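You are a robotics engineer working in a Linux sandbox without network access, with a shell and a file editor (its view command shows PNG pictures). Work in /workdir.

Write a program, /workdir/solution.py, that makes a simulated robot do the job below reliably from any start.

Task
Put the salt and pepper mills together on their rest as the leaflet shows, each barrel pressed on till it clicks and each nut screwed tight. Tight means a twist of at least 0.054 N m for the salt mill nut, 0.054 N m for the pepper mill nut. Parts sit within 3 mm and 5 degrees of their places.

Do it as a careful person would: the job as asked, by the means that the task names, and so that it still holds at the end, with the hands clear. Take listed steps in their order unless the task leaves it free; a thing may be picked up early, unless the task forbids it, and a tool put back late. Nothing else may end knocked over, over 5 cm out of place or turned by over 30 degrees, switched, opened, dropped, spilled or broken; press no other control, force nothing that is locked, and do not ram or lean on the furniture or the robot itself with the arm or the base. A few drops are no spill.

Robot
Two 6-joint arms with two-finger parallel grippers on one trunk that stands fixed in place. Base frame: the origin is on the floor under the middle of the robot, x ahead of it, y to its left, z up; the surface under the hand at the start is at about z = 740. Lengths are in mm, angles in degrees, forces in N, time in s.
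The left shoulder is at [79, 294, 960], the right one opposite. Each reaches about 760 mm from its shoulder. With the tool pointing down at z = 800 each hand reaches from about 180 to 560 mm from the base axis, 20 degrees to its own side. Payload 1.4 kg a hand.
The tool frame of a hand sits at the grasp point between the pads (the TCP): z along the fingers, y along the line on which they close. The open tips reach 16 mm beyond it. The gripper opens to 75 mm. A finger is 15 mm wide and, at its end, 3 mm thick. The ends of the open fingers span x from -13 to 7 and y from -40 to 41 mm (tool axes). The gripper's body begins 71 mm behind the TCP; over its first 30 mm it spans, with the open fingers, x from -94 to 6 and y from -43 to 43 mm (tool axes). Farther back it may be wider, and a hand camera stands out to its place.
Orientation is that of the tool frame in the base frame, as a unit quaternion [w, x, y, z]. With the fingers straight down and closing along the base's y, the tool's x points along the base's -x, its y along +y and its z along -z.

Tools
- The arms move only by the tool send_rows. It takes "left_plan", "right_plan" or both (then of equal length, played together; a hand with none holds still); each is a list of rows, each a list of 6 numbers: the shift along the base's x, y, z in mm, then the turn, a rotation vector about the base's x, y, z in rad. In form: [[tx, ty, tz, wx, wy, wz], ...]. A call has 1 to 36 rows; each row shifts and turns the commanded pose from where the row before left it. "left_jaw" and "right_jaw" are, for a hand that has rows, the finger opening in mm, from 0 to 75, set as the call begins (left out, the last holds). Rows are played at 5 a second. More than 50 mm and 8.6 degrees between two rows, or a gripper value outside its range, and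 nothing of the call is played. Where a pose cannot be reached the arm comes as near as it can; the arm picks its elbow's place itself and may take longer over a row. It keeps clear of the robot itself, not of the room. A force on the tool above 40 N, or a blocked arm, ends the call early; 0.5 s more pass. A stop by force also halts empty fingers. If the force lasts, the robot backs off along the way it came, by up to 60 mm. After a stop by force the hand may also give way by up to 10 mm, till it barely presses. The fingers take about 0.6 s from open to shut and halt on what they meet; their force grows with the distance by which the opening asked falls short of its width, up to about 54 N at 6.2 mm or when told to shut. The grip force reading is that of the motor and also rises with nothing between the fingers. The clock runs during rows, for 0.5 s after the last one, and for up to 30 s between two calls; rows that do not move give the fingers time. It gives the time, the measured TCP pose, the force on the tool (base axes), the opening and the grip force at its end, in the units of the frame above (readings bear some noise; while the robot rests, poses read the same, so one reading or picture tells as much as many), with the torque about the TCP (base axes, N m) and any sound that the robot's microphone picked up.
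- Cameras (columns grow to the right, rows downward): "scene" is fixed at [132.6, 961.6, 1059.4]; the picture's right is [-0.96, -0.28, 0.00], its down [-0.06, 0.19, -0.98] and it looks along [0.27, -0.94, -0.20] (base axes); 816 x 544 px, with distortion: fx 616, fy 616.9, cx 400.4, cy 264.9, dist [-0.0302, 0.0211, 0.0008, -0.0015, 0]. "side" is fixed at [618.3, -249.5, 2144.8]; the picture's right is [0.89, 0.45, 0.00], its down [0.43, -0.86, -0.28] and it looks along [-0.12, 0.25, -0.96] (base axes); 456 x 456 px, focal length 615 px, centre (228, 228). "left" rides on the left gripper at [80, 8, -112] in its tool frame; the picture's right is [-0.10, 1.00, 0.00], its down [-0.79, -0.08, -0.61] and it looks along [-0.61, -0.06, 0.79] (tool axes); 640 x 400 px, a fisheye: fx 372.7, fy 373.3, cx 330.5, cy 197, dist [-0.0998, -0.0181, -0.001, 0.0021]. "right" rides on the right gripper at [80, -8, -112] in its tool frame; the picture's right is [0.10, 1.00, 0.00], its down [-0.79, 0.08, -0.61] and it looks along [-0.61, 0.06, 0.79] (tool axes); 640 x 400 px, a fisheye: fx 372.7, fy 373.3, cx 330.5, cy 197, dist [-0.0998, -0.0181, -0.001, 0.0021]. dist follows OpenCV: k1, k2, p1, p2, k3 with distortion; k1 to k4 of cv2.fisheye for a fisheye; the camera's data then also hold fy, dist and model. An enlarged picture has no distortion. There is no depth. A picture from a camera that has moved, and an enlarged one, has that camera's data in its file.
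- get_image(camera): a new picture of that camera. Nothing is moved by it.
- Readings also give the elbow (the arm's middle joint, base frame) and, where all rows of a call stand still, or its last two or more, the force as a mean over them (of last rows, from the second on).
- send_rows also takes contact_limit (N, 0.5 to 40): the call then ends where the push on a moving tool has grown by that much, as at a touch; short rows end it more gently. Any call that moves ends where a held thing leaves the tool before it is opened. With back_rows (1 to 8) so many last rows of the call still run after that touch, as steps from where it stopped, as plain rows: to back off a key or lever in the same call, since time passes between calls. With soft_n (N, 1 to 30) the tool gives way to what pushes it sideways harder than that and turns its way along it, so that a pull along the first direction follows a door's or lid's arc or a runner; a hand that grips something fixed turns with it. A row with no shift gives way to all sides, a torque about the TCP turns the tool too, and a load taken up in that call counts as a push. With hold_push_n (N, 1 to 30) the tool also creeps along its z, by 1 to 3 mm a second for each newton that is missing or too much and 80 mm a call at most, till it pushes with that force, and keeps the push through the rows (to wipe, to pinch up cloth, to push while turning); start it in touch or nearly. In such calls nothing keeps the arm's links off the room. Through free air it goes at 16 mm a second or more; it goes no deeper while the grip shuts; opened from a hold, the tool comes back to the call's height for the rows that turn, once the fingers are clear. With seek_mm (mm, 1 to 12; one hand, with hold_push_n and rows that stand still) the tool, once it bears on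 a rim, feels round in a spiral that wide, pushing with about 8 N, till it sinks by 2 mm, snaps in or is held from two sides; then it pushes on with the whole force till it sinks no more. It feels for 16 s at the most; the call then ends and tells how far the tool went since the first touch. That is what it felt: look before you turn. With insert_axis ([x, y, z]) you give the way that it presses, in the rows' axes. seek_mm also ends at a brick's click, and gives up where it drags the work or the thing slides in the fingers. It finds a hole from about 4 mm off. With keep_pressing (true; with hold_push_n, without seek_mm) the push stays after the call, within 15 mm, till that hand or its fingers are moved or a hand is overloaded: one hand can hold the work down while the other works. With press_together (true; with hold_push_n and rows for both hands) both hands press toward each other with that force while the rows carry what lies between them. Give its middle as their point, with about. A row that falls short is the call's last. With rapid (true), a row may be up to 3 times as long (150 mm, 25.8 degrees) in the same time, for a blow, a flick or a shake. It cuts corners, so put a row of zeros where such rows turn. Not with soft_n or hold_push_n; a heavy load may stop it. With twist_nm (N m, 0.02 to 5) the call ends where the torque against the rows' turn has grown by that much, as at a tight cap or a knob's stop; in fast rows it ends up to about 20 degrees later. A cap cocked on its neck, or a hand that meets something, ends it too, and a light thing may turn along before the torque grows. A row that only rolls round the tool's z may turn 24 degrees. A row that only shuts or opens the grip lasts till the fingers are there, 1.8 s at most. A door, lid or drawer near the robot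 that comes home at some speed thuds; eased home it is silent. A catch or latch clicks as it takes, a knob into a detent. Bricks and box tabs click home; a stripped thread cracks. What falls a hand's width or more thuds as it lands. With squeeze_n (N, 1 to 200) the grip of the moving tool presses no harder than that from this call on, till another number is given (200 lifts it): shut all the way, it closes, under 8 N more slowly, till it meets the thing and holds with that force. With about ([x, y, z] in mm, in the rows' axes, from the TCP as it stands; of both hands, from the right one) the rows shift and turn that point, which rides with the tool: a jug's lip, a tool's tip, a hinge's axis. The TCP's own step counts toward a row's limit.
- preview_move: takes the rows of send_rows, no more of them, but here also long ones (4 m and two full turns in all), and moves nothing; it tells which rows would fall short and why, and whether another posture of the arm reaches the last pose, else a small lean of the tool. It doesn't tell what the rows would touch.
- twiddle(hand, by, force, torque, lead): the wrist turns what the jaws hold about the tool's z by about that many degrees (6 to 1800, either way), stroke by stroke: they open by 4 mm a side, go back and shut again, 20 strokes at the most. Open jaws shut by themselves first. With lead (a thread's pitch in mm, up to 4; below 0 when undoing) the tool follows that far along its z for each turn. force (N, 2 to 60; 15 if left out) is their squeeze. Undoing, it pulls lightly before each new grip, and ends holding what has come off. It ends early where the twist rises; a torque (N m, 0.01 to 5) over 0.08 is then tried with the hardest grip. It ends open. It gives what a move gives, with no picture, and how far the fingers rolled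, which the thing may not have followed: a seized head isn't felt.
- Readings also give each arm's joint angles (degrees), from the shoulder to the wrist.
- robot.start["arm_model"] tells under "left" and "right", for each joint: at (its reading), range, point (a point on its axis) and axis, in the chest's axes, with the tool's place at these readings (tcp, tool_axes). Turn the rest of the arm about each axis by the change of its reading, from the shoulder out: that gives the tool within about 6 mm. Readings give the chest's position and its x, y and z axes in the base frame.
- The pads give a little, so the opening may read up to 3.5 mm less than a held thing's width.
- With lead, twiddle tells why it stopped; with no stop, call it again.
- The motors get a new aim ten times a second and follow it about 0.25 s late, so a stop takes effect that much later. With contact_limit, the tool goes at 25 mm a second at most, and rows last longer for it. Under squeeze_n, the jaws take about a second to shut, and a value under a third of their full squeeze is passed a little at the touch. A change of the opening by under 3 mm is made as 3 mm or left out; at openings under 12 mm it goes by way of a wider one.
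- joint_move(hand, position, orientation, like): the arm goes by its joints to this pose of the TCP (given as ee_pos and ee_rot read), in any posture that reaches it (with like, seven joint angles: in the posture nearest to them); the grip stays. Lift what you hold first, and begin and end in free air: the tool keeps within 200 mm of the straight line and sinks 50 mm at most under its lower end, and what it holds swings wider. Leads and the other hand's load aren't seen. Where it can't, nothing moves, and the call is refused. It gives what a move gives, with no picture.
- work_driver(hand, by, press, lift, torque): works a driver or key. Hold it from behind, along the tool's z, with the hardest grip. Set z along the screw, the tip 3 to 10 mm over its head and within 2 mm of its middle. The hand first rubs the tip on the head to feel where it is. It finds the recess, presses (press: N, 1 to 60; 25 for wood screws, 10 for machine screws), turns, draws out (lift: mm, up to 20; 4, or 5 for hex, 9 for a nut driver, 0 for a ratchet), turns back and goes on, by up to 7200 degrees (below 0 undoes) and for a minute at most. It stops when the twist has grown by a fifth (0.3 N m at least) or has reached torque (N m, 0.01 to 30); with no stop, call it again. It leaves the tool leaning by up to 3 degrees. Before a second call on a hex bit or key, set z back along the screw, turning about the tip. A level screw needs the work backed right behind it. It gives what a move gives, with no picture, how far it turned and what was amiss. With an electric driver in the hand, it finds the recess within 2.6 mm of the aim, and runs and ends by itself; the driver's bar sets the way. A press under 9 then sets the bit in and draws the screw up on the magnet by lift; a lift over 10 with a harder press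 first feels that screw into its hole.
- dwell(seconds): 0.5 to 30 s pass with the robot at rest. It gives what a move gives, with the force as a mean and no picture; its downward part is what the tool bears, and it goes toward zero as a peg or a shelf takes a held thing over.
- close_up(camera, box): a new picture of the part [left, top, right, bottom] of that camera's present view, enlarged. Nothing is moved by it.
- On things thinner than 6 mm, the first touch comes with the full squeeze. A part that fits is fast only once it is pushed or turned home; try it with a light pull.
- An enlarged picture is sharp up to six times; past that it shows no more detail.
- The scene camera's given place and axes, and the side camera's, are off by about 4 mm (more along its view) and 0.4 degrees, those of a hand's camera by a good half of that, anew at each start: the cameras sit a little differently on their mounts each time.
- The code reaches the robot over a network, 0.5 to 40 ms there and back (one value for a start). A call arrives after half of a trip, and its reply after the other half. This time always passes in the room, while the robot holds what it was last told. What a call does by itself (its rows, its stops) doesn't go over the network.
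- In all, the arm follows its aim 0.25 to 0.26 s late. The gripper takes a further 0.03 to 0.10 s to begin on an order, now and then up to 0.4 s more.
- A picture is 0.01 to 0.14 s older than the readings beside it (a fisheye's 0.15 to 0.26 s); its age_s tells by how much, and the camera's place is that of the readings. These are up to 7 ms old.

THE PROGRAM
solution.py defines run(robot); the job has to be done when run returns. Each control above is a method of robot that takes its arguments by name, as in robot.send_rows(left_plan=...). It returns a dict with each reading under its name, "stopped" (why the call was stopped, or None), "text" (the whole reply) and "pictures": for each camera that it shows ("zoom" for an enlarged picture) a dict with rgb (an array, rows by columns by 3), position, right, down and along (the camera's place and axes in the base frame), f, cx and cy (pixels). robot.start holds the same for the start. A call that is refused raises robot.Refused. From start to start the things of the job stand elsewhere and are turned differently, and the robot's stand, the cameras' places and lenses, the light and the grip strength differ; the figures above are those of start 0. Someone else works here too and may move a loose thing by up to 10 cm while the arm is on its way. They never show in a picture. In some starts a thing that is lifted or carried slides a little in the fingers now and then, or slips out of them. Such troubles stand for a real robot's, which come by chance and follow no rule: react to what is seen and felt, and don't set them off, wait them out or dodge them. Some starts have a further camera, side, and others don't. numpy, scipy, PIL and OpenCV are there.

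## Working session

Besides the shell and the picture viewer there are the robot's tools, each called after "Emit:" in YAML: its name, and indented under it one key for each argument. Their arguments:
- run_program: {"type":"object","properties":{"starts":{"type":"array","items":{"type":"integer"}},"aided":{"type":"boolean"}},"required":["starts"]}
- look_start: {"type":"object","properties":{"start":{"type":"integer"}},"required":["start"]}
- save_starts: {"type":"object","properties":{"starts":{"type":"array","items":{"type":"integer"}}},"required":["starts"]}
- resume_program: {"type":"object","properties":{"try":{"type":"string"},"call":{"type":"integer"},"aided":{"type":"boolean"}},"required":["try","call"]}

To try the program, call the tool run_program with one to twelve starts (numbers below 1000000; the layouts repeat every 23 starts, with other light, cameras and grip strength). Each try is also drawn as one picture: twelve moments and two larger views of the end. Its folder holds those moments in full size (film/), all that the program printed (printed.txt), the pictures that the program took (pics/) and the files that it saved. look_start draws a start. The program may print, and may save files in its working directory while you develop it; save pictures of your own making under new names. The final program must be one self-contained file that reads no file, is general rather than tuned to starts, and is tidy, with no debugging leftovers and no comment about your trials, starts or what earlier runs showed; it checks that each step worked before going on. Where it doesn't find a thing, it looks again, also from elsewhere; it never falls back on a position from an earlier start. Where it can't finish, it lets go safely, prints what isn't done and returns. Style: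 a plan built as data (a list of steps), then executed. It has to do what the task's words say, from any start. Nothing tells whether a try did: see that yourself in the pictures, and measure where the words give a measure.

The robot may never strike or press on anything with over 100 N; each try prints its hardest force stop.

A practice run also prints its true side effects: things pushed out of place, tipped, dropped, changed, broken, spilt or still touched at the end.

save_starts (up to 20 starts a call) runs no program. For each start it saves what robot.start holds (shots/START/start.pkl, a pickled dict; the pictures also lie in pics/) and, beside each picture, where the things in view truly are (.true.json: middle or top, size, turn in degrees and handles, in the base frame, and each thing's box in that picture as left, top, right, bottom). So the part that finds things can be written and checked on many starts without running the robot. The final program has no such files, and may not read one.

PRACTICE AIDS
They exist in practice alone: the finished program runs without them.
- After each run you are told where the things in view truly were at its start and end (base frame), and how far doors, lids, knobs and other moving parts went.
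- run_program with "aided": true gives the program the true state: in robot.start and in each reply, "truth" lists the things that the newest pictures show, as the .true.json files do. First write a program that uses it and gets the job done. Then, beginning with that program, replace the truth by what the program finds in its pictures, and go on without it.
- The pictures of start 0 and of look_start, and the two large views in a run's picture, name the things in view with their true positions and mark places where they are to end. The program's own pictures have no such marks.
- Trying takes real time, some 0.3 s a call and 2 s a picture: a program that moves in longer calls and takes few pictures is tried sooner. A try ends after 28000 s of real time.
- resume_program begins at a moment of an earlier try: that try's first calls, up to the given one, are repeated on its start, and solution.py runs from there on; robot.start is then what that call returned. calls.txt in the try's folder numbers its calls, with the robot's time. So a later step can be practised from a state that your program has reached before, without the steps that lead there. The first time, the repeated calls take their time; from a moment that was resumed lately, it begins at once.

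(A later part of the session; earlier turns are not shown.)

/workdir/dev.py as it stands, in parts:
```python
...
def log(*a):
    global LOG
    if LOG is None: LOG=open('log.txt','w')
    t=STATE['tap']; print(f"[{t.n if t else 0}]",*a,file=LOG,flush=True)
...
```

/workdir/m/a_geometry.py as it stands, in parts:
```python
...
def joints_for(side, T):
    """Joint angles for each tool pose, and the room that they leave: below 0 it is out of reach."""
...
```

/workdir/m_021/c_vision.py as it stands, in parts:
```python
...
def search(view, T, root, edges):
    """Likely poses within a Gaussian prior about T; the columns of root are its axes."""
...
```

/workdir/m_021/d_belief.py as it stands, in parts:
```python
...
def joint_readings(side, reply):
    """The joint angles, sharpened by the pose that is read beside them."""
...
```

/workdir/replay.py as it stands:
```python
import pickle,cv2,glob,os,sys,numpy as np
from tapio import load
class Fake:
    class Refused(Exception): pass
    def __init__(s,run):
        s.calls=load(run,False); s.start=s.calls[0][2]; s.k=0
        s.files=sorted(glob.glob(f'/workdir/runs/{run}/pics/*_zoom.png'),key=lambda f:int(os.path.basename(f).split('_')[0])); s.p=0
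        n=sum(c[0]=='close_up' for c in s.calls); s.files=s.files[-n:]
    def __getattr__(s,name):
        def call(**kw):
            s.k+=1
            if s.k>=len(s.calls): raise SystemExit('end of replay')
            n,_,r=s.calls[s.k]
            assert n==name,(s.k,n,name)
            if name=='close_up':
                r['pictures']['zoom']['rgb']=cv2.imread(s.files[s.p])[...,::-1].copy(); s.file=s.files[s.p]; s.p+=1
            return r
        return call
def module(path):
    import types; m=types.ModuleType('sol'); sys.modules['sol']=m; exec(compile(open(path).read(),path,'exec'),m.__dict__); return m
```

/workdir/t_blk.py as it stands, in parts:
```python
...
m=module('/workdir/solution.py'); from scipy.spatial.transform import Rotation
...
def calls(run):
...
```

```bash
cd /workdir; cat > t_nut.py <<'EOF'
import re,sys
for s in sys.argv[1:]:
    print('==',s); out=[]; prev=None
    for l in open(f'runs/{s}/log.txt'):
        if 'STROKE hold' in l: print(l.strip())
        if 'HOLDER' in l: out.append('|HOLD|')
        if 'stopped after' in l: out.append('stop@'+l.split('after')[1].split()[0][:4])
        if 'heard' in l and out: out.append(l.split('heard')[1].strip())
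        g=re.search(r'STROKE sq (\d+) (\{.*\}) open \S+ gf \S+ gap (\S+) Mz (\S+) (\S+) (\S+) (\S+)',l)
        if g:
            h=re.search(r'head\(\S+,\S+,(\S+) y(\S+) t(\d+)',l); n=re.search(r'nut\(\S+,\S+,(\S+) y(\S+) t(\d+)',l)
            cur=(float(h[2]) if h else 0,float(n[2]) if n else 0)
            d=[(a-b+20)%360-20 for a,b in zip(prev or cur,cur)]; prev=cur
            out.append(f"s{g[1]}{'T' if len(g[2])>2 else ''}:g{float(g[3]):.1f} M{g[5]}/{g[6]} n{d[1]:.0f} h{d[0]:.0f}"+(f" t{h[3]}" if h and int(h[3])>1 else '')+';')
    print(' '.join(out))
EOF
python3 t_nut.py 022_start{0,2,5,8,9,13,18}
```

```text
== 022_start0
[541] STROKE hold right pitch 84 turn pitch 6 angle 220 merit 12
[801] STROKE hold right pitch 84 turn pitch 18 angle 150 merit 10
s7:g4.4 M10/-10 n0 h0; s7:g3.8 M20/10 n220 h8; s7:g3.3 M20/40 n220 h10; s7:g3.0 M10/10 n219 h7; s7:g2.7 M30/40 n218 h4; s7:g2.4 M-10/0 n220 h6; s7:g1.8 M30/0 n219 h10; s7:g1.6 M30/30 n218 h6; s7:g1.1 M30/30 n220 h4; s7:g0.9 M10/10 n219 h65; s7:g0.9 M30/-10 n207 h207; s7:g0.9 M40/40 n215 h215; |HOLD| s7:g2.6 M290/240 n26 h12 t4; s7:g2.0 M70/100 n4 h-1 t3; s7:g1.4 M80/50 n-1 h1 t3; s7:g1.0 M70/60 n1 h-1 t3; s7:g1.1 M80/90 n0 h0 t3; s7:g0.9 M90/20 n-1 h0 t3; s7:g0.9 M40/70 n1 h0 t2; s4:g0.9 M30/10 n1 h0 t2; s7:g1.0 M100/60 n-1 h0 t2; s10:g1.4 M100/60 n1 h2 t4; s15:g1.3 M130/100 n1 h0 t3; s22:g1.0 M140/150 n0 h0 t3; s32:g1.1 M200/190 n0 h0 t3; s7:g-0.5 M20/20 n176 h174; s7:g-0.5 M-10/-40 n149 h149; s7:g-0.3 M20/40 n148 h147; s7:g-0.2 M30/40 n149 h150; |HOLD| s7:g-0.0 M40/90 n0 h0; s7:g-0.0 M40/80 n1 h0; s7:g-0.0 M40/90 n0 h0; s7:g0.0 M50/50 n-1 h0; s4:g0.1 M60/60 n1 h0; s7:g0.1 M70/70 n0 h0; s10:g0.2 M70/60 n0 h0; s15:g0.2 M80/100 n0 h0; s22:g0.2 M150/90 n-2 h0; s32:g0.2 M220/210 n4 h7; s50:g0.3 M450/430 n1 h0;
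== 022_start2
[756] STROKE hold right pitch 84 turn pitch 24 angle 110 merit 7
s7:g3.3 M10/-30 n0 h0 t2; s7:g3.0 M10/20 n109 h1 t2; s7:g2.9 M-20/40 n110 h2 t2; |HOLD| s7:g2.4 M50/30 n110 h1; s7:g2.3 M10/-10 n109 h0; s7:g2.1 M0/20 n109 h0; s7:g1.9 M40/70 n107 h0; s7:g1.8 M0/0 n108 h0; s7:g1.5 M50/10 n109 h0; s7:g1.4 M0/30 n109 h0; s7:g1.1 M10/-10 n109 h0; s7:g0.9 M30/40 n107 h0; s7:g0.6 M70/20 n108 h0; s7:g0.4 M30/10 n108 h0; s7:g0.1 M-10/30 n110 h0; s7:g-0.0 M10/40 n109 h0; s7:g-0.0 M20/10 n108 h0; s7:g-0.2 M30/10 n105 h0 t2; s7:g-0.2 M20/30 n98 h0 t2; s4:g-0.3 M50/50 n21 h0 t2; s7:g-0.3 M90/100 n7 h0 t2; s10:g-0.3 M90/110 n2 h0 t2; s15:g-0.3 M70/120 n4 h0 t2; s22:g-0.2 M120/150 n-1 h0 t2; s32:g-0.3 M170/150 n1 h0 t2; s50:g-0.4 M270/250 n0 h0 t2;
== 022_start5
[597] STROKE hold right pitch 84 turn pitch 6 angle 200 merit 10
s7:g4.9 M140/90 n0 h0; s7:g4.2 M80/70 n198 h4; s7:g3.5 M70/-10 n199 h7; |HOLD| s7:g2.7 M260/190 n200 h1; s7T:g1.2 M60/170 n197 h1 t2; s7T:g0.7 M1340/1200 n184 h3 t4; s7:g0.4 M1250/1170 n193 h6 t5; s7:g0.4 M160/180 n186 h12 t5; stop@25.9 s7:g0.4 M10/-20 n11 h-1 t6; s7:g0.4 M150/20 n164 h0 t4; s20T:g0.4 M30/40 n173 h1 t4; s20T:g0.4 M50/30 n191 h0 t4; stop@82.9 s4:g0.4 M-10/40 n7 h1 t5; stop@53.6 s7:g-6.8 M0/-20 n6 h0 t5; stop@198. s10:g-6.8 M30/-90 n-4 h-2 t13; s15:g-6.8 M380/280 n36 h45 t6; : thud s22:g-6.8 M320/300 n172 h223; s32:g-6.8 M190/140 n0 h0; s50:g-6.8 M280/280 n0 h0;
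== 022_start8
[517] STROKE hold right pitch 84 turn pitch 24 angle 120 merit 8
s7:g4.3 M20/10 n0 h0; s7:g4.2 M30/30 n119 h2; s7:g3.8 M-10/20 n119 h2; s7:g3.5 M0/-10 n120 h1; s7:g3.3 M-30/0 n120 h2; s7:g3.1 M-10/0 n120 h2; s7:g2.8 M50/0 n119 h0; s7:g2.5 M-20/-10 n120 h2; s7:g2.3 M40/0 n119 h3; s7:g2.0 M10/-30 n120 h2; s7:g1.6 M30/20 n119 h1; s7:g1.3 M-30/10 n120 h0; s7:g1.1 M-10/50 n120 h2; s7:g0.9 M10/10 n120 h5; s7:g0.6 M-20/20 n119 h0; s7:g0.3 M-10/30 n120 h1; s7:g0.0 M-10/-20 n120 h0; s7:g-0.1 M0/20 n119 h71; s7:g-0.1 M20/40 n120 h119; s7:g-0.1 M40/0 n119 h120; |HOLD| s7:g-0.1 M60/80 n14 h0; s7:g-0.1 M60/70 n8 h0; s7:g0.0 M20/20 n1 h0; s7:g0.1 M50/60 n-1 h0; s4:g0.2 M40/20 n1 h0; s7:g0.1 M80/30 n0 h0; s10:g0.1 M90/90 n0 h0; s15:g0.1 M100/50 n-1 h0; s22:g0.2 M110/90 n0 h0; s32:g0.0 M160/110 n0 h0; s50:g0.1 M270/240 n-3 h1;
== 022_start9
[582] STROKE hold right pitch 90 turn pitch 42 angle 50 merit 3
s7:g5.5 M40/50 n0 h0; s7:g5.8 M40/30 n0 h0; s7:g5.6 M0/0 n0 h1; s7:g5.5 M10/30 n0 h1; |HOLD| s7:g5.1 M30/20 n0 h0; s7T:g5.1 M0/-20 n0 h0; s7T:g4.9 M20/40 n0 h0; s7:g4.9 M20/20 n0 h0; s20T:g4.8 M40/10 n0 h0; s20T:g4.8 M10/20 n0 h0; s4:g4.5 M40/50 n0 h0; s7:g4.5 M20/30 n0 h0; s10:g4.3 M30/0 n0 h0; s15:g3.8 M20/30 n0 h0; s22:g3.8 M10/40 n0 h0; s32:g3.5 M40/40 n0 h0; s50:g3.3 M50/20 n0 h0;
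== 022_start13
[636] STROKE hold left pitch 84 turn pitch 18 angle 120 merit 9
s7:g3.7 M0/40 n0 h0; s7:g3.2 M30/10 n0 h2; s7:g3.0 M10/10 n0 h2; |HOLD| s7:g2.8 M30/30 n0 h0; s7T:g2.7 M50/30 n0 h0; s7T:g2.5 M20/50 n0 h0; s7:g2.3 M-10/0 n0 h0; s7:g2.2 M30/-10 n0 h0; s7:g2.0 M30/-10 n0 h0; s7:g1.7 M0/0 n0 h0; s7:g1.7 M10/-30 n0 h0; s7:g1.0 M70/10 n0 h0; s7:g1.0 M30/0 n0 h0; s7:g0.9 M30/40 n0 h0; s7:g0.6 M20/-10 n0 h0; s7:g0.3 M20/40 n0 h0; s7:g0.0 M40/10 n0 h0; s7:g-0.0 M40/60 n0 h0; s7:g-0.0 M70/70 n0 h0; s7:g-0.1 M50/120 n0 h0; s20T:g-0.1 M120/60 n0 h0; s20T:g-0.1 M140/90 n0 h0; s4:g-0.0 M40/50 n0 h0; s7:g0.0 M30/30 n0 h0; s10:g0.1 M40/50 n0 h0; s15:g0.0 M110/100 n0 h0; s22:g0.1 M120/90 n0 h0; s32:g0.1 M170/100 n0 h0; s50:g0.2 M140/210 n0 h1;
== 022_start18
[457] STROKE hold left pitch 84 turn pitch 6 angle 220 merit 14
s7:g5.3 M-10/0 n0 h0; s7:g4.9 M10/40 n219 h3; s7:g4.8 M20/-20 n219 h2; s7:g3.3 M60/20 n219 h16; s7:g2.5 M20/0 n220 h9; s7:g2.6 M20/10 n220 h12; s7:g2.0 M40/10 n218 h20; s7:g0.2 M0/-10 n216 h4; s7:g1.2 M50/-40 n220 h16; s7:g1.1 M10/0 n219 h33; s7:g0.7 M90/-10 n216 h217; |HOLD| s7:g1.8 M20/50 n10 h0 t2; stop@20.7 s7T:g0.7 M10/30 n2 h0 t2; stop@23.2 s7T:g1.6 M-120/10 n5 h0 t2; s7:g2.8 M60/70 n0 h1 t3; stop@215. s20T:g2.7 M70/70 n7 h0 t3; s20T:g2.7 M160/140 n0 h0 t3; s4:g2.4 M0/60 n0 h0 t3; s7:g2.2 M60/50 n-9 h0 t3; s10:g2.2 M60/60 n9 h0 t3; s15:g1.9 M120/100 n-10 h0 t3; s22:g1.9 M140/140 n10 h0 t3; s32:g1.6 M230/200 n0 h0 t3; s50:g1.7 M360/330 n-1 h0 t3;
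```

View /workdir/runs/022_start7/film.png

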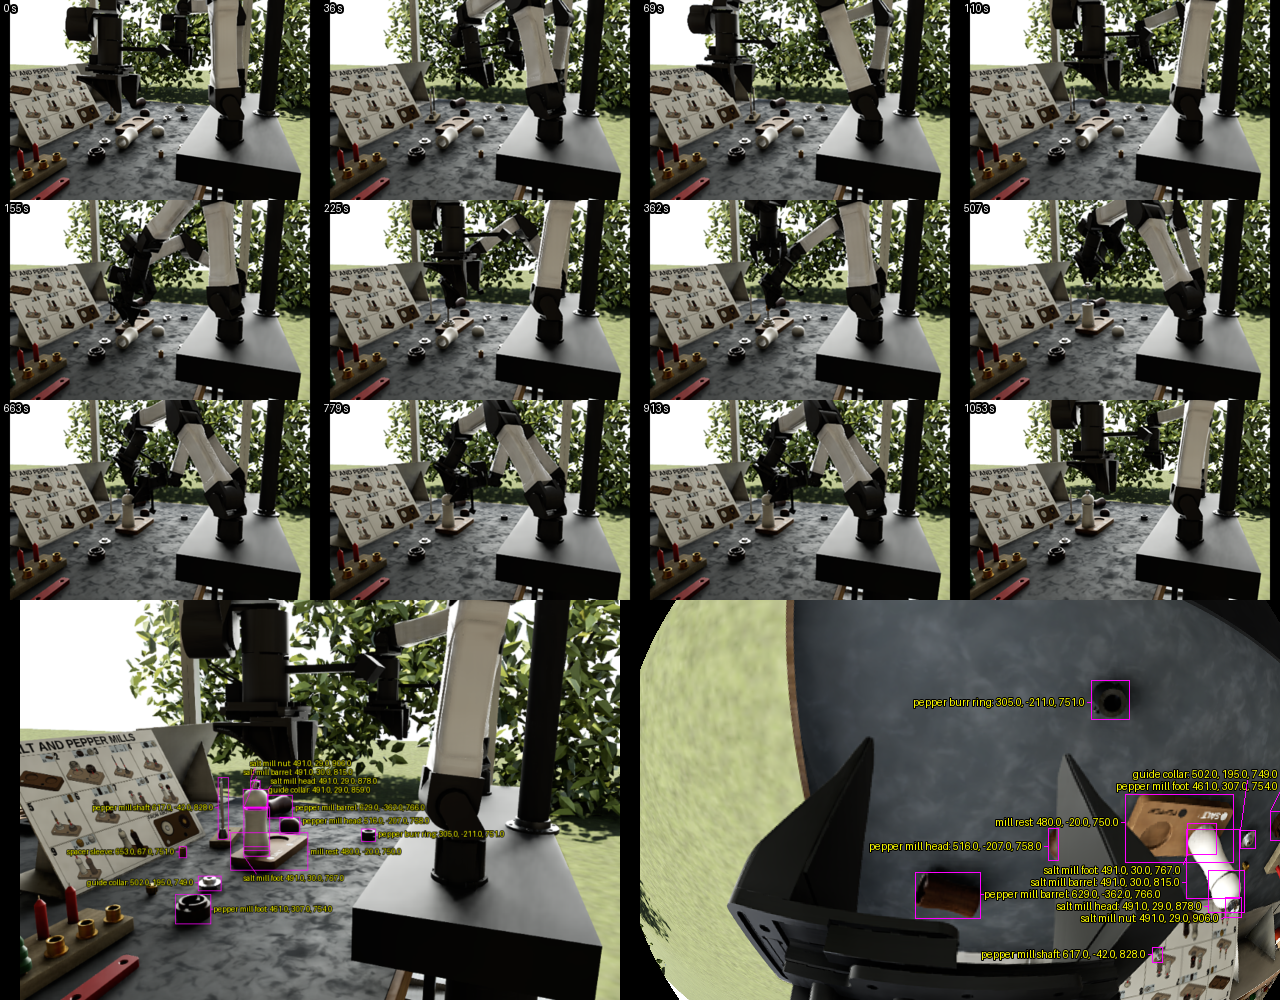

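```bash
cd /workdir; f(){ sed -n '/===== 20 /,$p' runs/022_start$1/log.txt | grep -v "key\|see rest" | sed -E 's/ +/ /g; s/\[ /[/g; s/TRUE.*(head\([^)]*\)).*(nut\([^)]*\)).*/\1 \2/; s/\.[0-9]{3,}//' | cut -c1-170; }; f 5 | sed -n 1,48p; echo; f 0 | grep -A14 -B6 HOLDER | head -24
```

```text
[595] ===== 20 tighten the salt mill's nut clock 777 real 1222 cpu 78
[597] STROKE hold right pitch 84 turn pitch 6 angle 200 merit 10
[599] v156 r see head 0.57 s7 n119 d[-0.2 -1.6 -0.8 -0.1 -4.7] MOVED
[601] v157 r see head 0.73 s1 n126 d[-0.1 -0.6 -0.6 -0.3 0.2] 
[610] v158 l see nut 0.55 s7 n165 d[-0.5 -2.3 -0.1 0.9 1. ] 
[618] swing 200.0 [1.4 0.2 -1.1] [-0.3 -0.2 1.2] [5.3 -0.2 4.4 -60. 360. 140. ]
[621] swing -200 [0. -3. -2.8] [-0.2 0.3 -0.3] [1. -0.4 -0.5 -20. 20. 10. ]
[622] v159 l see nut 0.57 s3 n162 d[0.4 1.7 -0.9 0. -0.4] 
[622] v159 l see head 0.75 s3 n105 d[-0.3 0.6 1.4 0.2 0.2] 
[622] STROKE sq 7 {} open 19.5 gf 9.4 gap 4.91 Mz 0 140 90 150 F [2.1 -0.8 4.2] holder 75.0 0.0 head(487.0,137.0,878.0 y-59.0 t0) nut(487.0,137.0,910.0 y-47.0 t0)
[625] swing 200.0 [1. 2.4 -2.1] [-0.3 0.1 1.4] [0.7 0.6 1.6 50. 130. 80. ]
[628] swing -200 [-1. -2.7 -0.2] [0. -0. -0.4] [3.9 -1.1 -0.3 -10. 50. -10. ]
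[629] v160 l see nut 0.57 s3 n167 d[1.2 0.4 -0.6 0.5 0.3] 
[629] v160 l see head 0.73 s2 n109 d[-0.1 -0.4 0.8 0. 0.4] 
[629] STROKE sq 7 {} open 19.2 gf 4.7 gap 4.25 Mz -10 80 70 60 F [-0.1 -0.3 1.6] holder 75.0 0.0 head(488.0,137.0,878.0 y-63.0 t0) nut(488.0,137.0,909.0 y115.0 t0)
[632] swing 200.0 [0.7 2.7 1. ] [-0.3 -0. 1.2] [-0.2 0.2 4.9 -20. 60. 70. ]
[635] swing -200 [-1.2 -1.6 -1. ] [-0.1 0. -0.3] [3.3 -0.3 1.2 -10. 10. -30. ]
[636] v161 l see nut 0.51 s1 n165 d[-0.4 0.5 -0.8 0.6 0.2] 
[636] v161 l see head 0.75 s3 n109 d[0.1 -0.5 0.9 -0.1 0.3] 
[636] STROKE sq 7 {} open 19.2 gf 9.8 gap 3.49 Mz 30 70 -10 0 F [0.5 -0.6 3.9] holder 75.0 0.0 head(488.0,137.0,878.0 y-70.0 t0) nut(487.0,137.0,909.0 y-84.0 t0)
[637] HOLDER 51.0 [0.1 0.2 0.1 40. 10. -10. ]
[641] swing 200.0 [-0.7 0.3 0.6] [-1.5 0.5 2.2] [5.5 -2.5 4.7 -180. 560. 260. ]
[644] swing -200 [0.6 1. -0.3] [0. 0. -0.2] [-3.3 1.6 -2.3 -20. 10. -30. ]
[645] v162 l see nut 0.58 s4 n153 d[1.3 0.1 -0.9 0.8 1.2] MOVED
[645] v162 l see head 0.70 s11 n72 d[0.9 -0.4 0.4 0. 0.1] 
[645] STROKE sq 7 {} open 19.5 gf 7.8 gap 2.71 Mz 20 260 190 120 F [2.8 -0.8 3.2] holder 51.0 -10.0 head(488.0,136.0,878.0 y-71.0 t1) nut(488.0,136.0,909.0 y76.0 t1)
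[647] swing 200.0 [-1.4 -0.7 0.5] [-1.5 0.8 2.8] [-0.7 -0.1 -0.2 -10. 120. 60. ]
[650] swing -200 [0.5 0.1 0.5] [-0. -0. -0.1] [1.3 0. -0.1 0. -20. -20. ]
[651] v163 l see nut 0.48 s3 n165 d[0.9 -0.7 -0.8 0. 1.4] MOVED
[651] v163 l see head 0.74 s2 n70 d[0.3 -0.6 0.7 1. 2.3] MOVED
[651] STROKE sq 7 {'twist_nm': 0.08} open 18.9 gf 10.0 gap 1.16 Mz -10 60 170 150 F [2.1 -1. 3.4] holder 51.0 -10.0 head(489.0,135.0,879.0 y-72.0 t2) nut(490.0,135.0,908.
[656] swing 200.0 [-2.1 0.5 -0.5] [-1.1 0.2 7.5] [7.9 -6.1 5.6 480. 1320. 1340. ]
[659] swing -200 [0.3 -0.8 -3.3] [0.1 0.2 0.3] [-0.3 0.1 -0.1 0. 10. -10. ]
[660] v164 l see nut 0.12 s1 n163 d[-0. -0.6 0. 0.1 -0.4] 
[660] v164 l see head 0.63 s16 n69 d[3.3 -1.3 0.5 1.4 2.2] MOVED
[660] STROKE sq 7 {'twist_nm': 0.08} open 19.5 gf 6.8 gap 0.69 Mz -20 1340 1200 1280 F [5.8 -4. 5.2] holder 51.0 -10.0 head(493.0,134.0,879.0 y-75.0 t4) nut(494.0,133.0,9
[667] swing 200.0 [1.1 1. -3.2] [-1.1 0.2 7. ] [7.1 -5.3 3.8 300. 1200. 1250. ]
[670] swing -200 [-1.1 -0.5 -5.2] [0. 0.2 -0.4] [2.1 -0.7 0.3 0. 20. -10. ]
[671] v165 l see nut 0.19 s5 n138 d[-0.4 -0.9 -7.8 0.3 -1.4] MOVED
[671] v165 l see head 0.64 s16 n66 d[3. 1.5 0.6 -0.6 -0.4] 
[671] STROKE sq 7 {} open 19.8 gf 6.7 gap 0.38 Mz -20 1250 1170 1270 F [5.3 -3. 4.3] holder 51.0 -10.0 head(494.0,136.0,880.0 y-81.0 t5) nut(495.0,135.0,908.0 y-138.0 t3)
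[678] swing 200.0 [7.7 5.2 -4.9] [-1. -0.6 2.7] [3.1 1.1 2.3 -250. 440. 160. ]
[681] swing -200 [-1.3 -1.2 -4.8] [0.5 0.3 -0.1] [0.6 -0.4 0.7 10. 10. 10. ]
[682] v166 l see nut 0.15 s4 n144 d[0.2 -1. -2.5 -1.1 -0.1] 
[682] v166 l see head 0.20 s7 n67 d[1.4 1.1 7.6 -1.2 0.7] MOVED
[682] STROKE sq 7 {} open 19.2 gf 9.2 gap 0.38 Mz -10 160 180 130 F [2.5 0.8 2.9] holder 51.0 -10.0 head(497.0,142.0,880.0 y-93.0 t5) nut(499.0,143.0,908.0 y36.0 t4)
[688] !! send_rows stopped in row 5 (left hand): the held thing left the tool; the commanded pose is now the measured one stopped in row 5 (left hand): the held thing lef
[688] stopped after 25 the left arm was stopped: stopped in row 5 (left hand): the held thing left the tool; the commanded pose is now the measured one

[657] STROKE sq 7 {} open 19.7 gf 5.9 gap 0.92 Mz 0 30 -10 -10 F [0.2 -0.4 3.1] holder 74.5 0.0 head(406.0,19.0,878.0 y158.0 t0) nut(406.0,19.0,906.0 y23.0 t0)
[660] swing 220.0 [-0.1 0.6 1.5] [0.1 0.2 0.6] [-0.7 0. 1.5 30. 10. 40. ]
[663] swing -220 [1.2 -0.7 0.6] [0.2 0.1 -0.2] [0.2 -0.1 -0.1 10. 20. 20. ]
[664] v167 l see nut 0.56 s0 n160 d[-0. -0.3 0.2 -0.2 0. ] 
[664] v167 l see head 0.83 s0 n78 d[0.2 0.2 -0.2 -0. -0.1] 
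[664] STROKE sq 7 {} open 19.2 gf 4.5 gap 0.90 Mz 20 40 40 -40 F [-0.3 0.2 1.9] holder 74.5 0.0 head(405.0,18.0,878.0 y-57.0 t0) nut(405.0,18.0,906.0 y168.0 t0)
[665] HOLDER 51.0 [0.1 -0.1 -0.3 -30. 10. 20. ]
[672] swing 220.0 [-3.9 -2.1 -3.1] [-1.2 2.1 2. ] [3.3 -3.2 5.2 -110. 490. 290. ]
[675] swing -220 [0.9 -0. -4.2] [-0.1 0.4 -0.1] [2.5 -2.2 0.9 20. -50. 20. ]
[676] v168 l see nut 0.43 s16 n167 d[3.1 0.4 3.6 -2.4 3.7] MOVED
[676] v168 l see head 0.82 s10 n54 d[1.1 2. 1.5 -0.5 3.8] MOVED
[676] STROKE sq 7 {} open 19.2 gf 9.7 gap 2.61 Mz 10 290 240 -10 F [0.8 -0.8 3.8] holder 51.0 20.0 head(410.0,20.0,879.0 y-69.0 t4) nut(411.0,21.0,907.0 y142.0 t3)
[680] swing 220.0 [4.8 4. -2.4] [0.6 -0.1 1.2] [1.6 0.3 2.6 -10. 50. 70. ]
[683] swing -220 [1.2 -1.4 1.5] [0.2 -0.2 -0.1] [0.7 -0.7 -0.1 10. -10. 0. ]
[684] v169 l see nut 0.56 s15 n142 d[2.6 3. -3.7 1.3 -1.3] 
[684] v169 l see head 0.86 s3 n71 d[0.2 0.3 -1.3 -0.1 -0.2] 
[684] STROKE sq 7 {} open 18.9 gf 8.8 gap 2.00 Mz -10 70 100 -30 F [1.8 -0.9 1.8] holder 51.0 20.0 head(409.0,21.0,879.0 y-68.0 t3) nut(410.0,21.0,906.0 y138.0 t2)
[691] swing 220.0 [2.6 2.8 -6.6] [0.5 0.6 1. ] [0.5 0.9 1.1 -30. -10. 80. ]
[694] swing -220 [0.5 -1.3 -4.5] [0.2 0.6 -0.4] [1.7 -1. 0.7 -10. 0. -20. ]
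[695] v170 l see nut 0.55 s16 n170 d[2.8 2.7 -2.1 1.8 -0.8] 
[695] v170 l see head 0.81 s0 n54 d[0.1 -0. 0. 0.2 -0. ] 
--
[833] STROKE sq 7 {} open 19.2 gf 5.9 gap -0.31 Mz 30 20 40 -30 F [-1. 0.6 2.3] holder 74.8 20.0 head(405.0,19.0,878.0 y-180.0 t0) nut(405.0,19.0,906.0 y23.0 t0)
[836] swing 150.0 [-2.7 -1.2 -2.5] [-0.2 0.4 0.1] [-0.5 1.5 0.7 0. -20. 30. ]
```

View /workdir/runs/022_start5/film.png

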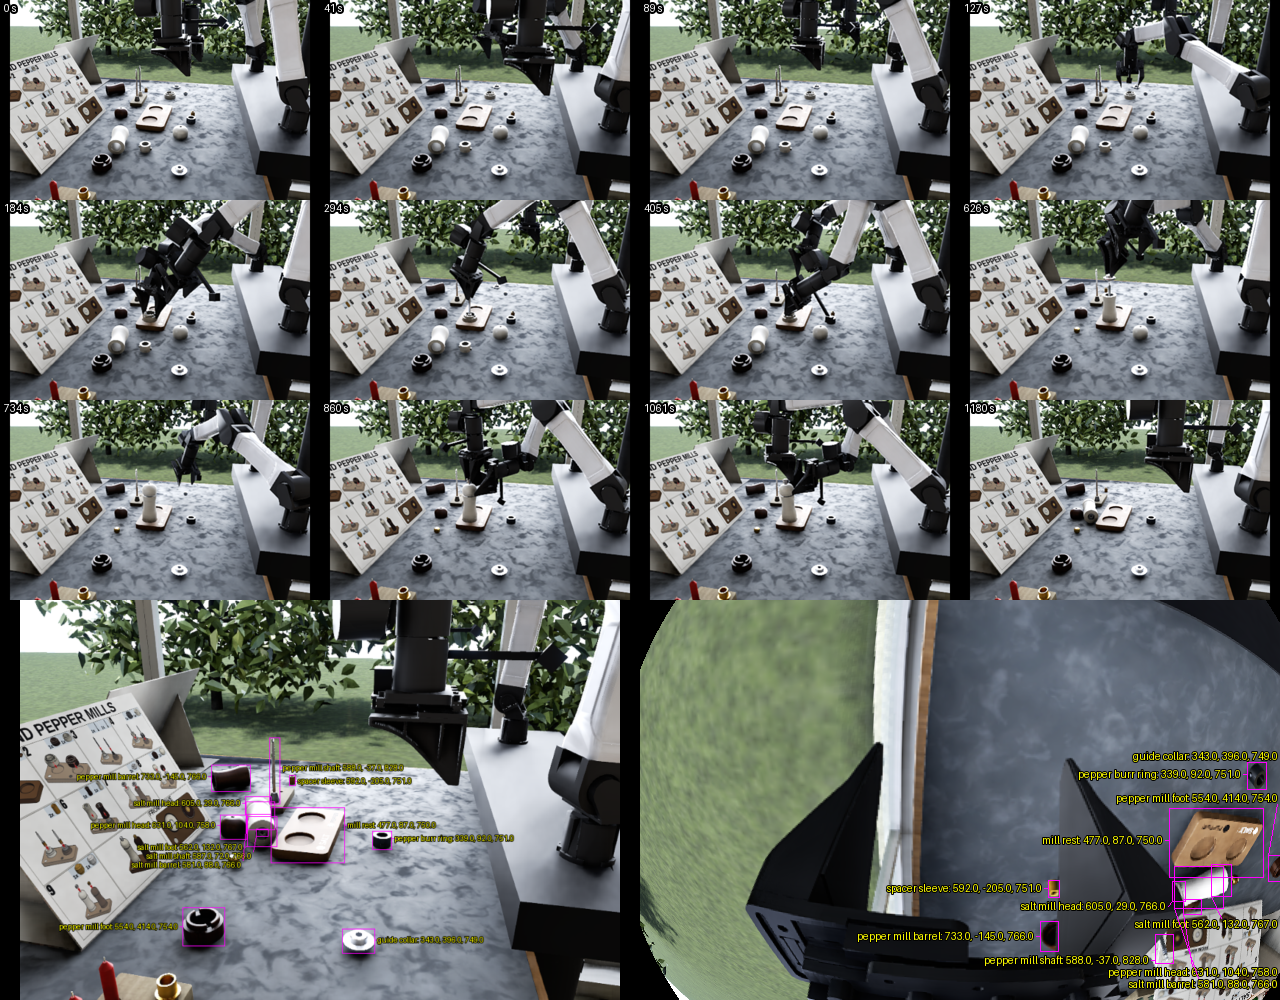

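```bash
cd /workdir; cat > t_j.py <<'EOF'
import sys,numpy as np
from t_blk import *
run=sys.argv[1]; want=set(map(int,sys.argv[2].split(',')))
for i,s,k,r,T,q in calls(run):
    if i in want and s:
        o='left' if s=='right' else 'right'
        print(i,s,'q',np.degrees(q),'lag',np.degrees(m.joints_for(s,T)[0]-q),'other F',r[o+'_force'],r[o+'_moment'],np.degrees(m.joint_readings(o,r)))
EOF
python3 t_j.py 022_start5 616,623,637,639,646,654,657,665; python3 t_j.py 022_start0 658,665,670,678; ls runs/022_start5/film
```

```text
616 left q [20.1 40.3 61.2 75.8 98.3 97.7] lag [-0.2  0.1  1.6 -1.1  0.4  0.3] other F [-0.3, 0.6, -0.3] [0.0, 0.0, 0.03] [ 47.9  45.2 110.4 -61.5  96.7  -0.2]
623 left q [19.7 40.5 61.3 75.9 98.5 97.7] lag [-0.  -0.7  1.8 -1.   0.6  0.4] other F [0.0, 0.8, 0.1] [0.0, 0.03, 0.0] [ 47.9  45.1 110.5 -61.1  96.4  -0.2]
637 right q [ 48.   45.1 110.6 -61.8  96.8  -0.1] lag [-0.3  0.6 -0.6 -0.7 -0.5 -0.3] other F [-0.2, -1.1, -0.1] [0.03, 0.05, -0.01] [19.8 40.2 62.1 75.2 98.2 97.7]
639 left q [19.6 40.1 61.9 75.3 98.3 97.8] lag [-0.1 -0.1  0.8 -0.3  0.7  0.1] other F [0.2, 0.3, -0.9] [0.02, -0.01, 0.01] [ 48.   45.1 110.6 -61.8  96.8  -0.1]
646 left q [19.6 40.1 61.8 75.2 98.6 97.7] lag [ 0.  -0.1  0.9 -0.3  0.4  0.2] other F [0.5, 0.8, -0.6] [0.01, -0.04, 0.0] [ 47.9  45.1 110.7 -61.9  96.6  -0.2]
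654 left q [19.7 40.6 61.4 75.3 98.4 97.7] lag [ 0.1  0.   1.  -0.5  0.5  0.5] other F [-0.3, 0.6, 0.2] [-0.01, -0.09, -0.02] [ 47.8  45.1 110.7 -61.8  96.6  -0.2]
657 left q [ 25.8  40.8  61.2  73.8  85.2 -89. ] lag [-0.1 -0.   3.2 -0.8  0.2 -7. ] other F [-3.5, 2.2, 0.5] [-0.48, -1.42, -1.05] [ 48.8  45.1 110.8 -61.8  98.4  -5.3]
665 left q [19.9 40.7 60.9 75.3 98.3 97.9] lag [ 0.1  0.4  1.2 -0.8  0.6 -0. ] other F [-0.3, -0.4, 0.2] [0.04, -0.05, -0.01] [ 47.7  45.1 110.8 -61.9  96.7  -0.1]
658 left q [ 37.1  37.9  66.1  75.9  95.9 106.7] lag [-0.4 -0.8  0.4  0.1 -0.1  0.5] other F [-0.1, -0.1, -0.2] [-0.04, 0.02, -0.01] [ 24.9  36.2 132.3 -65.8  36.1  -6.8]
665 right q [ 25.2  35.9 132.  -65.5  36.3  -6.8] lag [-0.1 -0.2 -0.1 -0.8 -0.1  0.3] other F [0.8, -1.1, 0.1] [0.03, -0.02, 0.04] [ 37.1  38.3  65.2  76.3  95.8 106.6]
670 left q [ 37.1  37.7  66.1  75.7  95.8 106.7] lag [-0.5 -0.1  0.7 -0.3 -0.4  0.1] other F [-0.7, 0.2, -0.1] [-0.02, -0.05, 0.01] [ 25.3  35.9 132.  -65.5  36.3  -6.8]
678 left q [ 37.   38.   64.7  76.6  95.8 106.8] lag [-0.5 -0.8  0.4  0.3  0.2  0.2] other F [0.3, -0.9, 0.4] [0.0, -0.02, 0.0] [ 24.8  36.  132.3 -65.9  36.9  -6. ]
00_0s.png
01_41s.png
02_89s.png
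03_127s.png
04_184s.png
05_294s.png
06_405s.png
07_626s.png
08_734s.png
09_860s.png
10_1061s.png
11_1180s.png
```

```bash
cd /workdir; python3 - <<'EOF'
import cv2,numpy as np
ims=[cv2.imread(f'runs/022_start5/film/{n}.png') for n in ('09_860s','10_1061s')]
print(ims[0].shape)
ims=[cv2.resize((255*(im[30:330,230:600]/255.)**.5).astype(np.uint8),None,fx=2,fy=2,interpolation=cv2.INTER_CUBIC) for im in ims]
cv2.imwrite('pics/m.png',np.hstack(ims))
EOF
```

```text
(400, 640, 3)
```

View /workdir/pics/m.png

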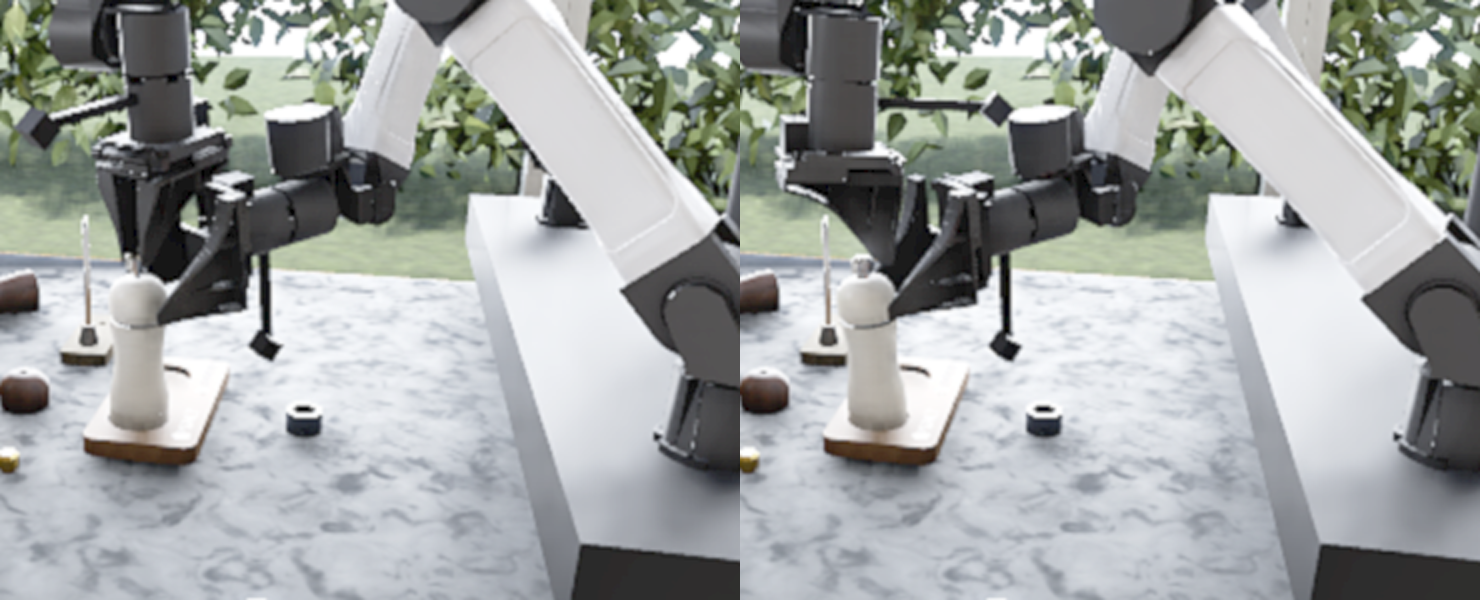

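```bash
cd /workdir; cat > tr.sh <<'EOF'
#!/bin/bash
# tr.sh RUN : troubles of all starts
for d in /workdir/runs/$1_start*; do awk -v s=${d##*start} '/=====/{k=$3} /TROUBLE|thud|crack|Traceback|END [a-z]/{sub(/TROUBLE /,""); l=substr($0,index($0,"]")+2); if(l!=p) print "s" s, "k" k, substr($0,1,'${2:-130}'); p=l}' $d/log.txt; done
EOF
chmod +x tr.sh; ./tr.sh 022; grep -h "WATCH" runs/022*/log.txt | awk '{c=$4; if(c>5) n5++; if(c>15) n15++; n++} END{print n,n5,n15}'; grep -c wiggle runs/022*/log.txt | tr '\n' ' '
```

```text
s0 k20 [791] the left arm was stopped: stopped in row 2 (right hand): the held thing left the tool; the commanded pose is now the measure
s13 k10 [294] the sleeve is held up 122 mm above its seat
s13 k14 [408] the right arm was stopped: stopped in row 1 (right hand): the force on the tool passed its limit at 40 N (the readings are f
s14 k2 [26] a pose is beyond the reach of the right arm
s14 k2 [44] END a pose is beyond the reach of the right arm
s18 k19 [408] the nut is not where it should be
s19 k17 [387] a pose is beyond the reach of the left arm
s2 k9 [259] the sleeve is not where it should be
s2 k11 [393] the right arm was stopped: stopped in row 5 (right hand): the held thing left the tool; the commanded pose is now the measur
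s2 k11 [436] the right arm was stopped: out of reach
s3 k5 [162] the shaft is held up 11 mm above its seat
s3 k12 [754] END it did not come out right
s4 k7 [189] the left arm was stopped: stopped in row 6 (left hand): the held thing left the tool; the commanded pose is now the measured
s4 k7 [202] no way is found to bring the ring to its place
s4 k7 [218] END no way is found to bring the ring to its place
s5 k3 [98] the left arm was stopped: stopped in row 7 (left hand): the held thing left the tool; the commanded pose is now the measured 
s5 k9 [328] the left arm was stopped: out of reach
s5 k20 [771] !! send_rows None heard: thud
s7 k7 [182] the ring is not where it should be
s8 k17 [418] the left arm was stopped: stopped in row 5 (left hand): the held thing left the tool; the commanded pose is now the measured
s9 k4 [95] the foot is not where it should be
s9 k14 [375] the left arm was stopped: stopped in row 1 (left hand): the arm was blocked; the commanded pose is now the measured one
89 3 
runs/022_start0/log.txt:1 runs/022_start13/log.txt:0 runs/022_start14/log.txt:0 runs/022_start18/log.txt:0 runs/022_start19/log.txt:1 runs/022_start2/log.txt:0 runs/022_start3/log.txt:3 runs/022_start4/log.txt:0 runs/022_start5/log.txt:5 runs/022_start7/log.txt:2 runs/022_start8/log.txt:0 runs/022_start9/log.txt:0 
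```

```bash
cd /workdir; for s in 0 2 7 9 13 18 19; do grep "^\[[0-9]*\] press" runs/022_start$s/log.txt | tail -1 | sed -E 's/ +/ /g'; done; echo; sed -n '/===== 12 /,$p' runs/022_start3/log.txt | grep -v "see rest" | sed -E 's/ +/ /g; s/\[ /[/g' | cut -c1-150 | head -50; grep "THING shaft" runs/022*/log.txt | sed -E 's/ +/ /g; s/.*start//; s/key.*tone//; s/log.txt.*shaft//' | paste - -
```

```text
[343] press 20 [ 0.4 0. -11.3] [0.3 0.3 0.4] [ 2. -2. 16.9 -50. 120. 40. ] lag 53.0
[507] press 22 [ 0.8 0.6 -9.3] [-0.1 0.7 0.6] [ 0.6 0.1 17.8 60. -180. 30. ] lag 74.0
[348] press 18 [ -1.1 1.7 -11.3] [0.1 0.8 0.2] [ -2. 0.6 13.7 40. -180. 40. ] lag 64.0
[428] press 18 [ -2.2 -2.2 -13.2] [-0. 1.4 -0.2] [ 1.4 -0.7 17.2 60. 80. 180. ] lag 92.0
[407] press 18 [-0.9 0. -7.1] [-1. 0.6 0.1] [ -2.9 0. 14.5 60. -80. 50. ] lag 57.0
[308] press 20 [-1.4 -0.8 -9.1] [-0.6 0.1 -0. ] [ 0.8 1.5 16.2 -80. 150. 10. ] lag 37.0
[329] press 10 [-0.9 0.2 -2.2] [ 0.3 -0. 0.1] [ 0.3 0.2 9.4 20. 10. 0. ] lag 43.0

[444] ===== 12 press home the salt mill's barrel clock 578 real 957 cpu 78
[448] v128 r see barrel 0.84 s15 n298 d[1.1 -0.7 -0.1 0.1 0.1] 
[450] v129 r see barrel 0.84 s1 n297 d[0.3 -0.1 0. -0. -0.1] 
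[458] press 2 [1.7 -0.4 1.3] [0.2 -0.1 -0.3] [0.5 0.8 0.2 -10. 20. -40. ] lag 9.0
[459] press 4 [1.4 -0.5 1.3] [0.3 -0.1 -0.1] [0.6 0.7 3.4 0. 0. -20. ] lag 10.0
[460] press 6 [1.3 -0.6 1.3] [0.3 -0.2 -0.2] [1.4 1.9 6.6 -30. 100. 50. ] lag 13.0
[461] press 8 [1.4 -0.7 1.3] [0.4 -0.3 -0.2] [2.3 1.7 8.6 -20. 130. -40. ] lag 17.0
[462] press 10 [1.2 -0.6 0.5] [0.2 -0.1 -0.2] [-2.2 -0.6 8.4 90. 120. 10. ] lag 21.0
[463] press 12 [1.4 -0.3 0.3] [0.3 -0.1 -0.1] [0.7 1.1 10.4 10. 130. 0. ] lag 25.0
[464] press 14 [2. 0.3 -0.3] [0.3 0. -0. ] [-2.2 -1.6 11.4 70. 150. -70. ] lag 30.0
[465] press 16 [2.3 0.5 -0.8] [0.2 0. -0.1] [-0.2 -1. 12.5 90. 110. 20. ] lag 35.0
[466] press 18 [3.4 0.5 -1.1] [0.4 -0.2 -0.1] [2.5 1.3 16. 120. 210. 50. ] lag 39.0
[467] press 20 [7.3 4.1 -8.4] [1. -0.7 -0. ] [0.3 -0.4 13.3 -30. 60. -40. ] lag 42.0
[468] press 22 [7.6 4.8 -9. ] [1.2 -0.7 -0.1] [0.6 0.8 13.9 -40. 60. -20. ] lag 46.0
[469] press 24 [7.7 5.3 -9.2] [1.3 -1. -0. ] [1.1 2.5 19.1 10. 70. 30. ] lag 51.0
[470] press 26 [7.7 5.4 -9.7] [1.2 -0.9 0. ] [-0.2 0.1 20.1 100. -170. 10. ] lag 55.0
[471] press 28 [7.8 5.2 -9.8] [1.1 -0.9 -0. ] [1.1 1.3 20.2 100. -100. -10. ] lag 60.0
[472] press 30 [7.6 5.1 -10.5] [1.1 -0.8 -0.1] [-0.6 -0.3 22.3 120. -50. -10. ] lag 64.0
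[473] press 32 [6.9 5.7 -10.9] [1.3 -0.5 0. ] [-0.8 0.8 23.5 60. -10. -20. ] lag 69.0
[477] v130 r see barrel 0.84 s5 n314 d[0.2 0.6 -4.2 -4. 6. ] MOVED
[477] SEATED salt barrel [-0.7 0.8 3.8] tilt 7.1 TRUE foot(356.0,-44.0,767.0 y-130.0 t0) ring(357.0,-43.0,780.0 y50.0 t1) sleeve(356.0,-45.0,792.0 y-1
[480] v131 r see barrel 0.86 s1 n307 d[-0.2 0.1 -0.1 -0. 0.1] 
[482] v132 r see barrel 0.85 s0 n309 d[-0.1 0.1 -0.1 -0. 0. ] 
[487] press 2 [-0.8 0.1 1.7] [-0.2 0.1 -0.1] [-1.7 -1.3 4.2 -30. 80. 60. ] lag 10.0
[488] press 4 [-0.2 0.8 1. ] [0.1 -0.1 -0.1] [0.1 1.8 5.9 -130. 120. 20. ] lag 13.0
[489] press 6 [1. 1.7 0.7] [0.3 -0.4 -0.1] [-0.2 0.8 7.5 -90. 110. 10. ] lag 18.0
[490] press 8 [2.6 3.3 -0.5] [0.7 -0.7 0. ] [-0.4 1.4 7. -80. 100. -40. ] lag 23.0
[491] press 10 [5.4 5.9 -2.3] [1.1 -1.2 -0.1] [-0.1 1.2 7.8 -90. 110. -20. ] lag 29.0
[492] press 12 [6.2 6.5 -3.3] [1.3 -1.3 -0.1] [-1.7 -0.9 11. 40. -10. -40. ] lag 33.0
[493] press 14 [6.3 6.7 -3.4] [1.4 -1.4 -0.1] [-0.8 1. 12.3 -40. 50. 30. ] lag 37.0
[494] press 16 [6.5 7.1 -3.6] [1.4 -1.5 -0.1] [1.2 2.1 16.1 40. -30. -10. ] lag 42.0
[495] press 18 [6.6 7.3 -3.8] [1.3 -1.3 -0. ] [-0.3 -1. 15.6 150. -120. 10. ] lag 47.0
[496] press 20 [6.6 7.2 -4. ] [1.3 -1.3 -0. ] [0. 1.1 19.4 200. -150. 0. ] lag 51.0
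[497] press 22 [6.4 7.2 -4.2] [1.3 -1.4 -0.1] [0.5 0.4 19.7 100. -130. 0. ] lag 56.0
[498] press 24 [6.4 7.2 -4.4] [1.3 -1.3 -0.1] [-1.9 0.1 21.4 110. -190. 20. ] lag 61.0
[499] press 26 [6.5 6.8 -4.6] [1.2 -1.4 -0. ] [-0.6 -0.6 22.5 50. -120. -20. ] lag 65.0
[500] press 28 [4.9 5.3 -6.1] [0.9 -1.1 -0. ] [0.6 1. 27. 50. -70. -30. ] lag 68.0
[501] press 30 [4.7 5.3 -6.4] [0.9 -1.1 -0. ] [-0.3 -0.5 27.7 110. -90. -50. ] lag 72.0
[502] press 32 [3.3 5.5 -9.8] [0.7 -1. 0. ] [-1. -0.4 26.4 160. -80. 30. ] lag 74.0
[506] v133 r see barrel 0.86 s3 n317 d[-0.1 0. 0.2 -5.2 5.2] MOVED
[506] SEATED salt barrel [-0.9 0.3 4.2] tilt 7.3 TRUE foot(357.0,-44.0,767.0 y-129.0 t0) ring(357.0,-44.0,780.0 y51.0 t2) sleeve(356.0,-46.0,792.0 y-1
[509] v134 r see barrel 0.86 s1 n308 d[0.1 0.1 -0.4 -0. -0. ] 
[511] v135 r see barrel 0.82 s3 n303 d[0.2 0. -0.3 0.1 0.1] 
[516] press 2 [-1.4 0.1 1.7] [-0.3 -0.2 0.2] [-0.8 1.1 4. -80. 80. 30. ] lag 12.0
[517] press 4 [-0.2 1.1 0.9] [-0.2 -0.3 0.3] [-1. -1.1 5.2 -50. 140. 0. ] lag 16.0
[518] press 6 [0.5 2.2 0.3] [0.1 -0.5 0.2] [0.2 1. 5.8 -170. 70. 0. ] lag 20.0
[519] press 8 [2.6 4.1 -1.1] [0.7 -0.9 0.3] [-0.8 1.6 6.7 -120. 90. -30. ] lag 25.0
[520] press 10 [5.8 7.6 -2.9] [1.6 -1.6 0.3] [0.6 2.9 10.6 -40. 60. 20. ] lag 32.0
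[521] press 12 [6. 7.4 -3. ] [1.5 -1.7 0.3] [1.1 1.1 10.7 20. 80. -10. ] lag 36.0
[522] press 14 [6. 7.5 -3.4] [1.5 -1.6 0.3] [0.9 1. 13.3 -10. 70. -30. ] lag 40.0
0/ [ 587. -166.6 828.3]  [0.7]	0/ [ 589.7 -101.9 827.8]  [-0.6]
13/ [ 525.8 -317.1 827.9]  [0.4]	13/ [ 551. -258.3 827.8]  [0.1]
18/ [560.1 -45.2 828.9]  [0.]	18/ [549.2 17.9 828.5]  [-0.4]
19/ [ 476.3 -146.7 828.2]  [0.7]	19/ [495.3 -86.1 828.1]  [-0.4]
2/ [ 581.6 -150.8 828.2]  [0.6]	2/ [548.1 -94.7 828.4]  [-0.3]
3/ [ 559.8 -188.7 827.5]  [0.1]	3/ [ 565.4 -125.2 829.4]  [0.4]
4/ [ 537.2 -340.5 828.4]  [0.4]	4/ [ 552.9 -279.2 828.8]  [-0.]
5/ [ 590.3 -108.6 827.9]  [0.6]	5/ [590.5 -43.4 828.5]  [-0.4]
7/ [ 635.8 -106.3 828. ]  [0.2]	7/ [617. -45.4 829. ]  [-0.1]
8/ [ 648.3 -122.5 828.4]  [0.9]	8/ [628.7 -61.2 828.1]  [0.1]
9/ [544.1 -79.5 828.7]  [1.]	9/ [531. -16.1 828.7]  [0.3]
```

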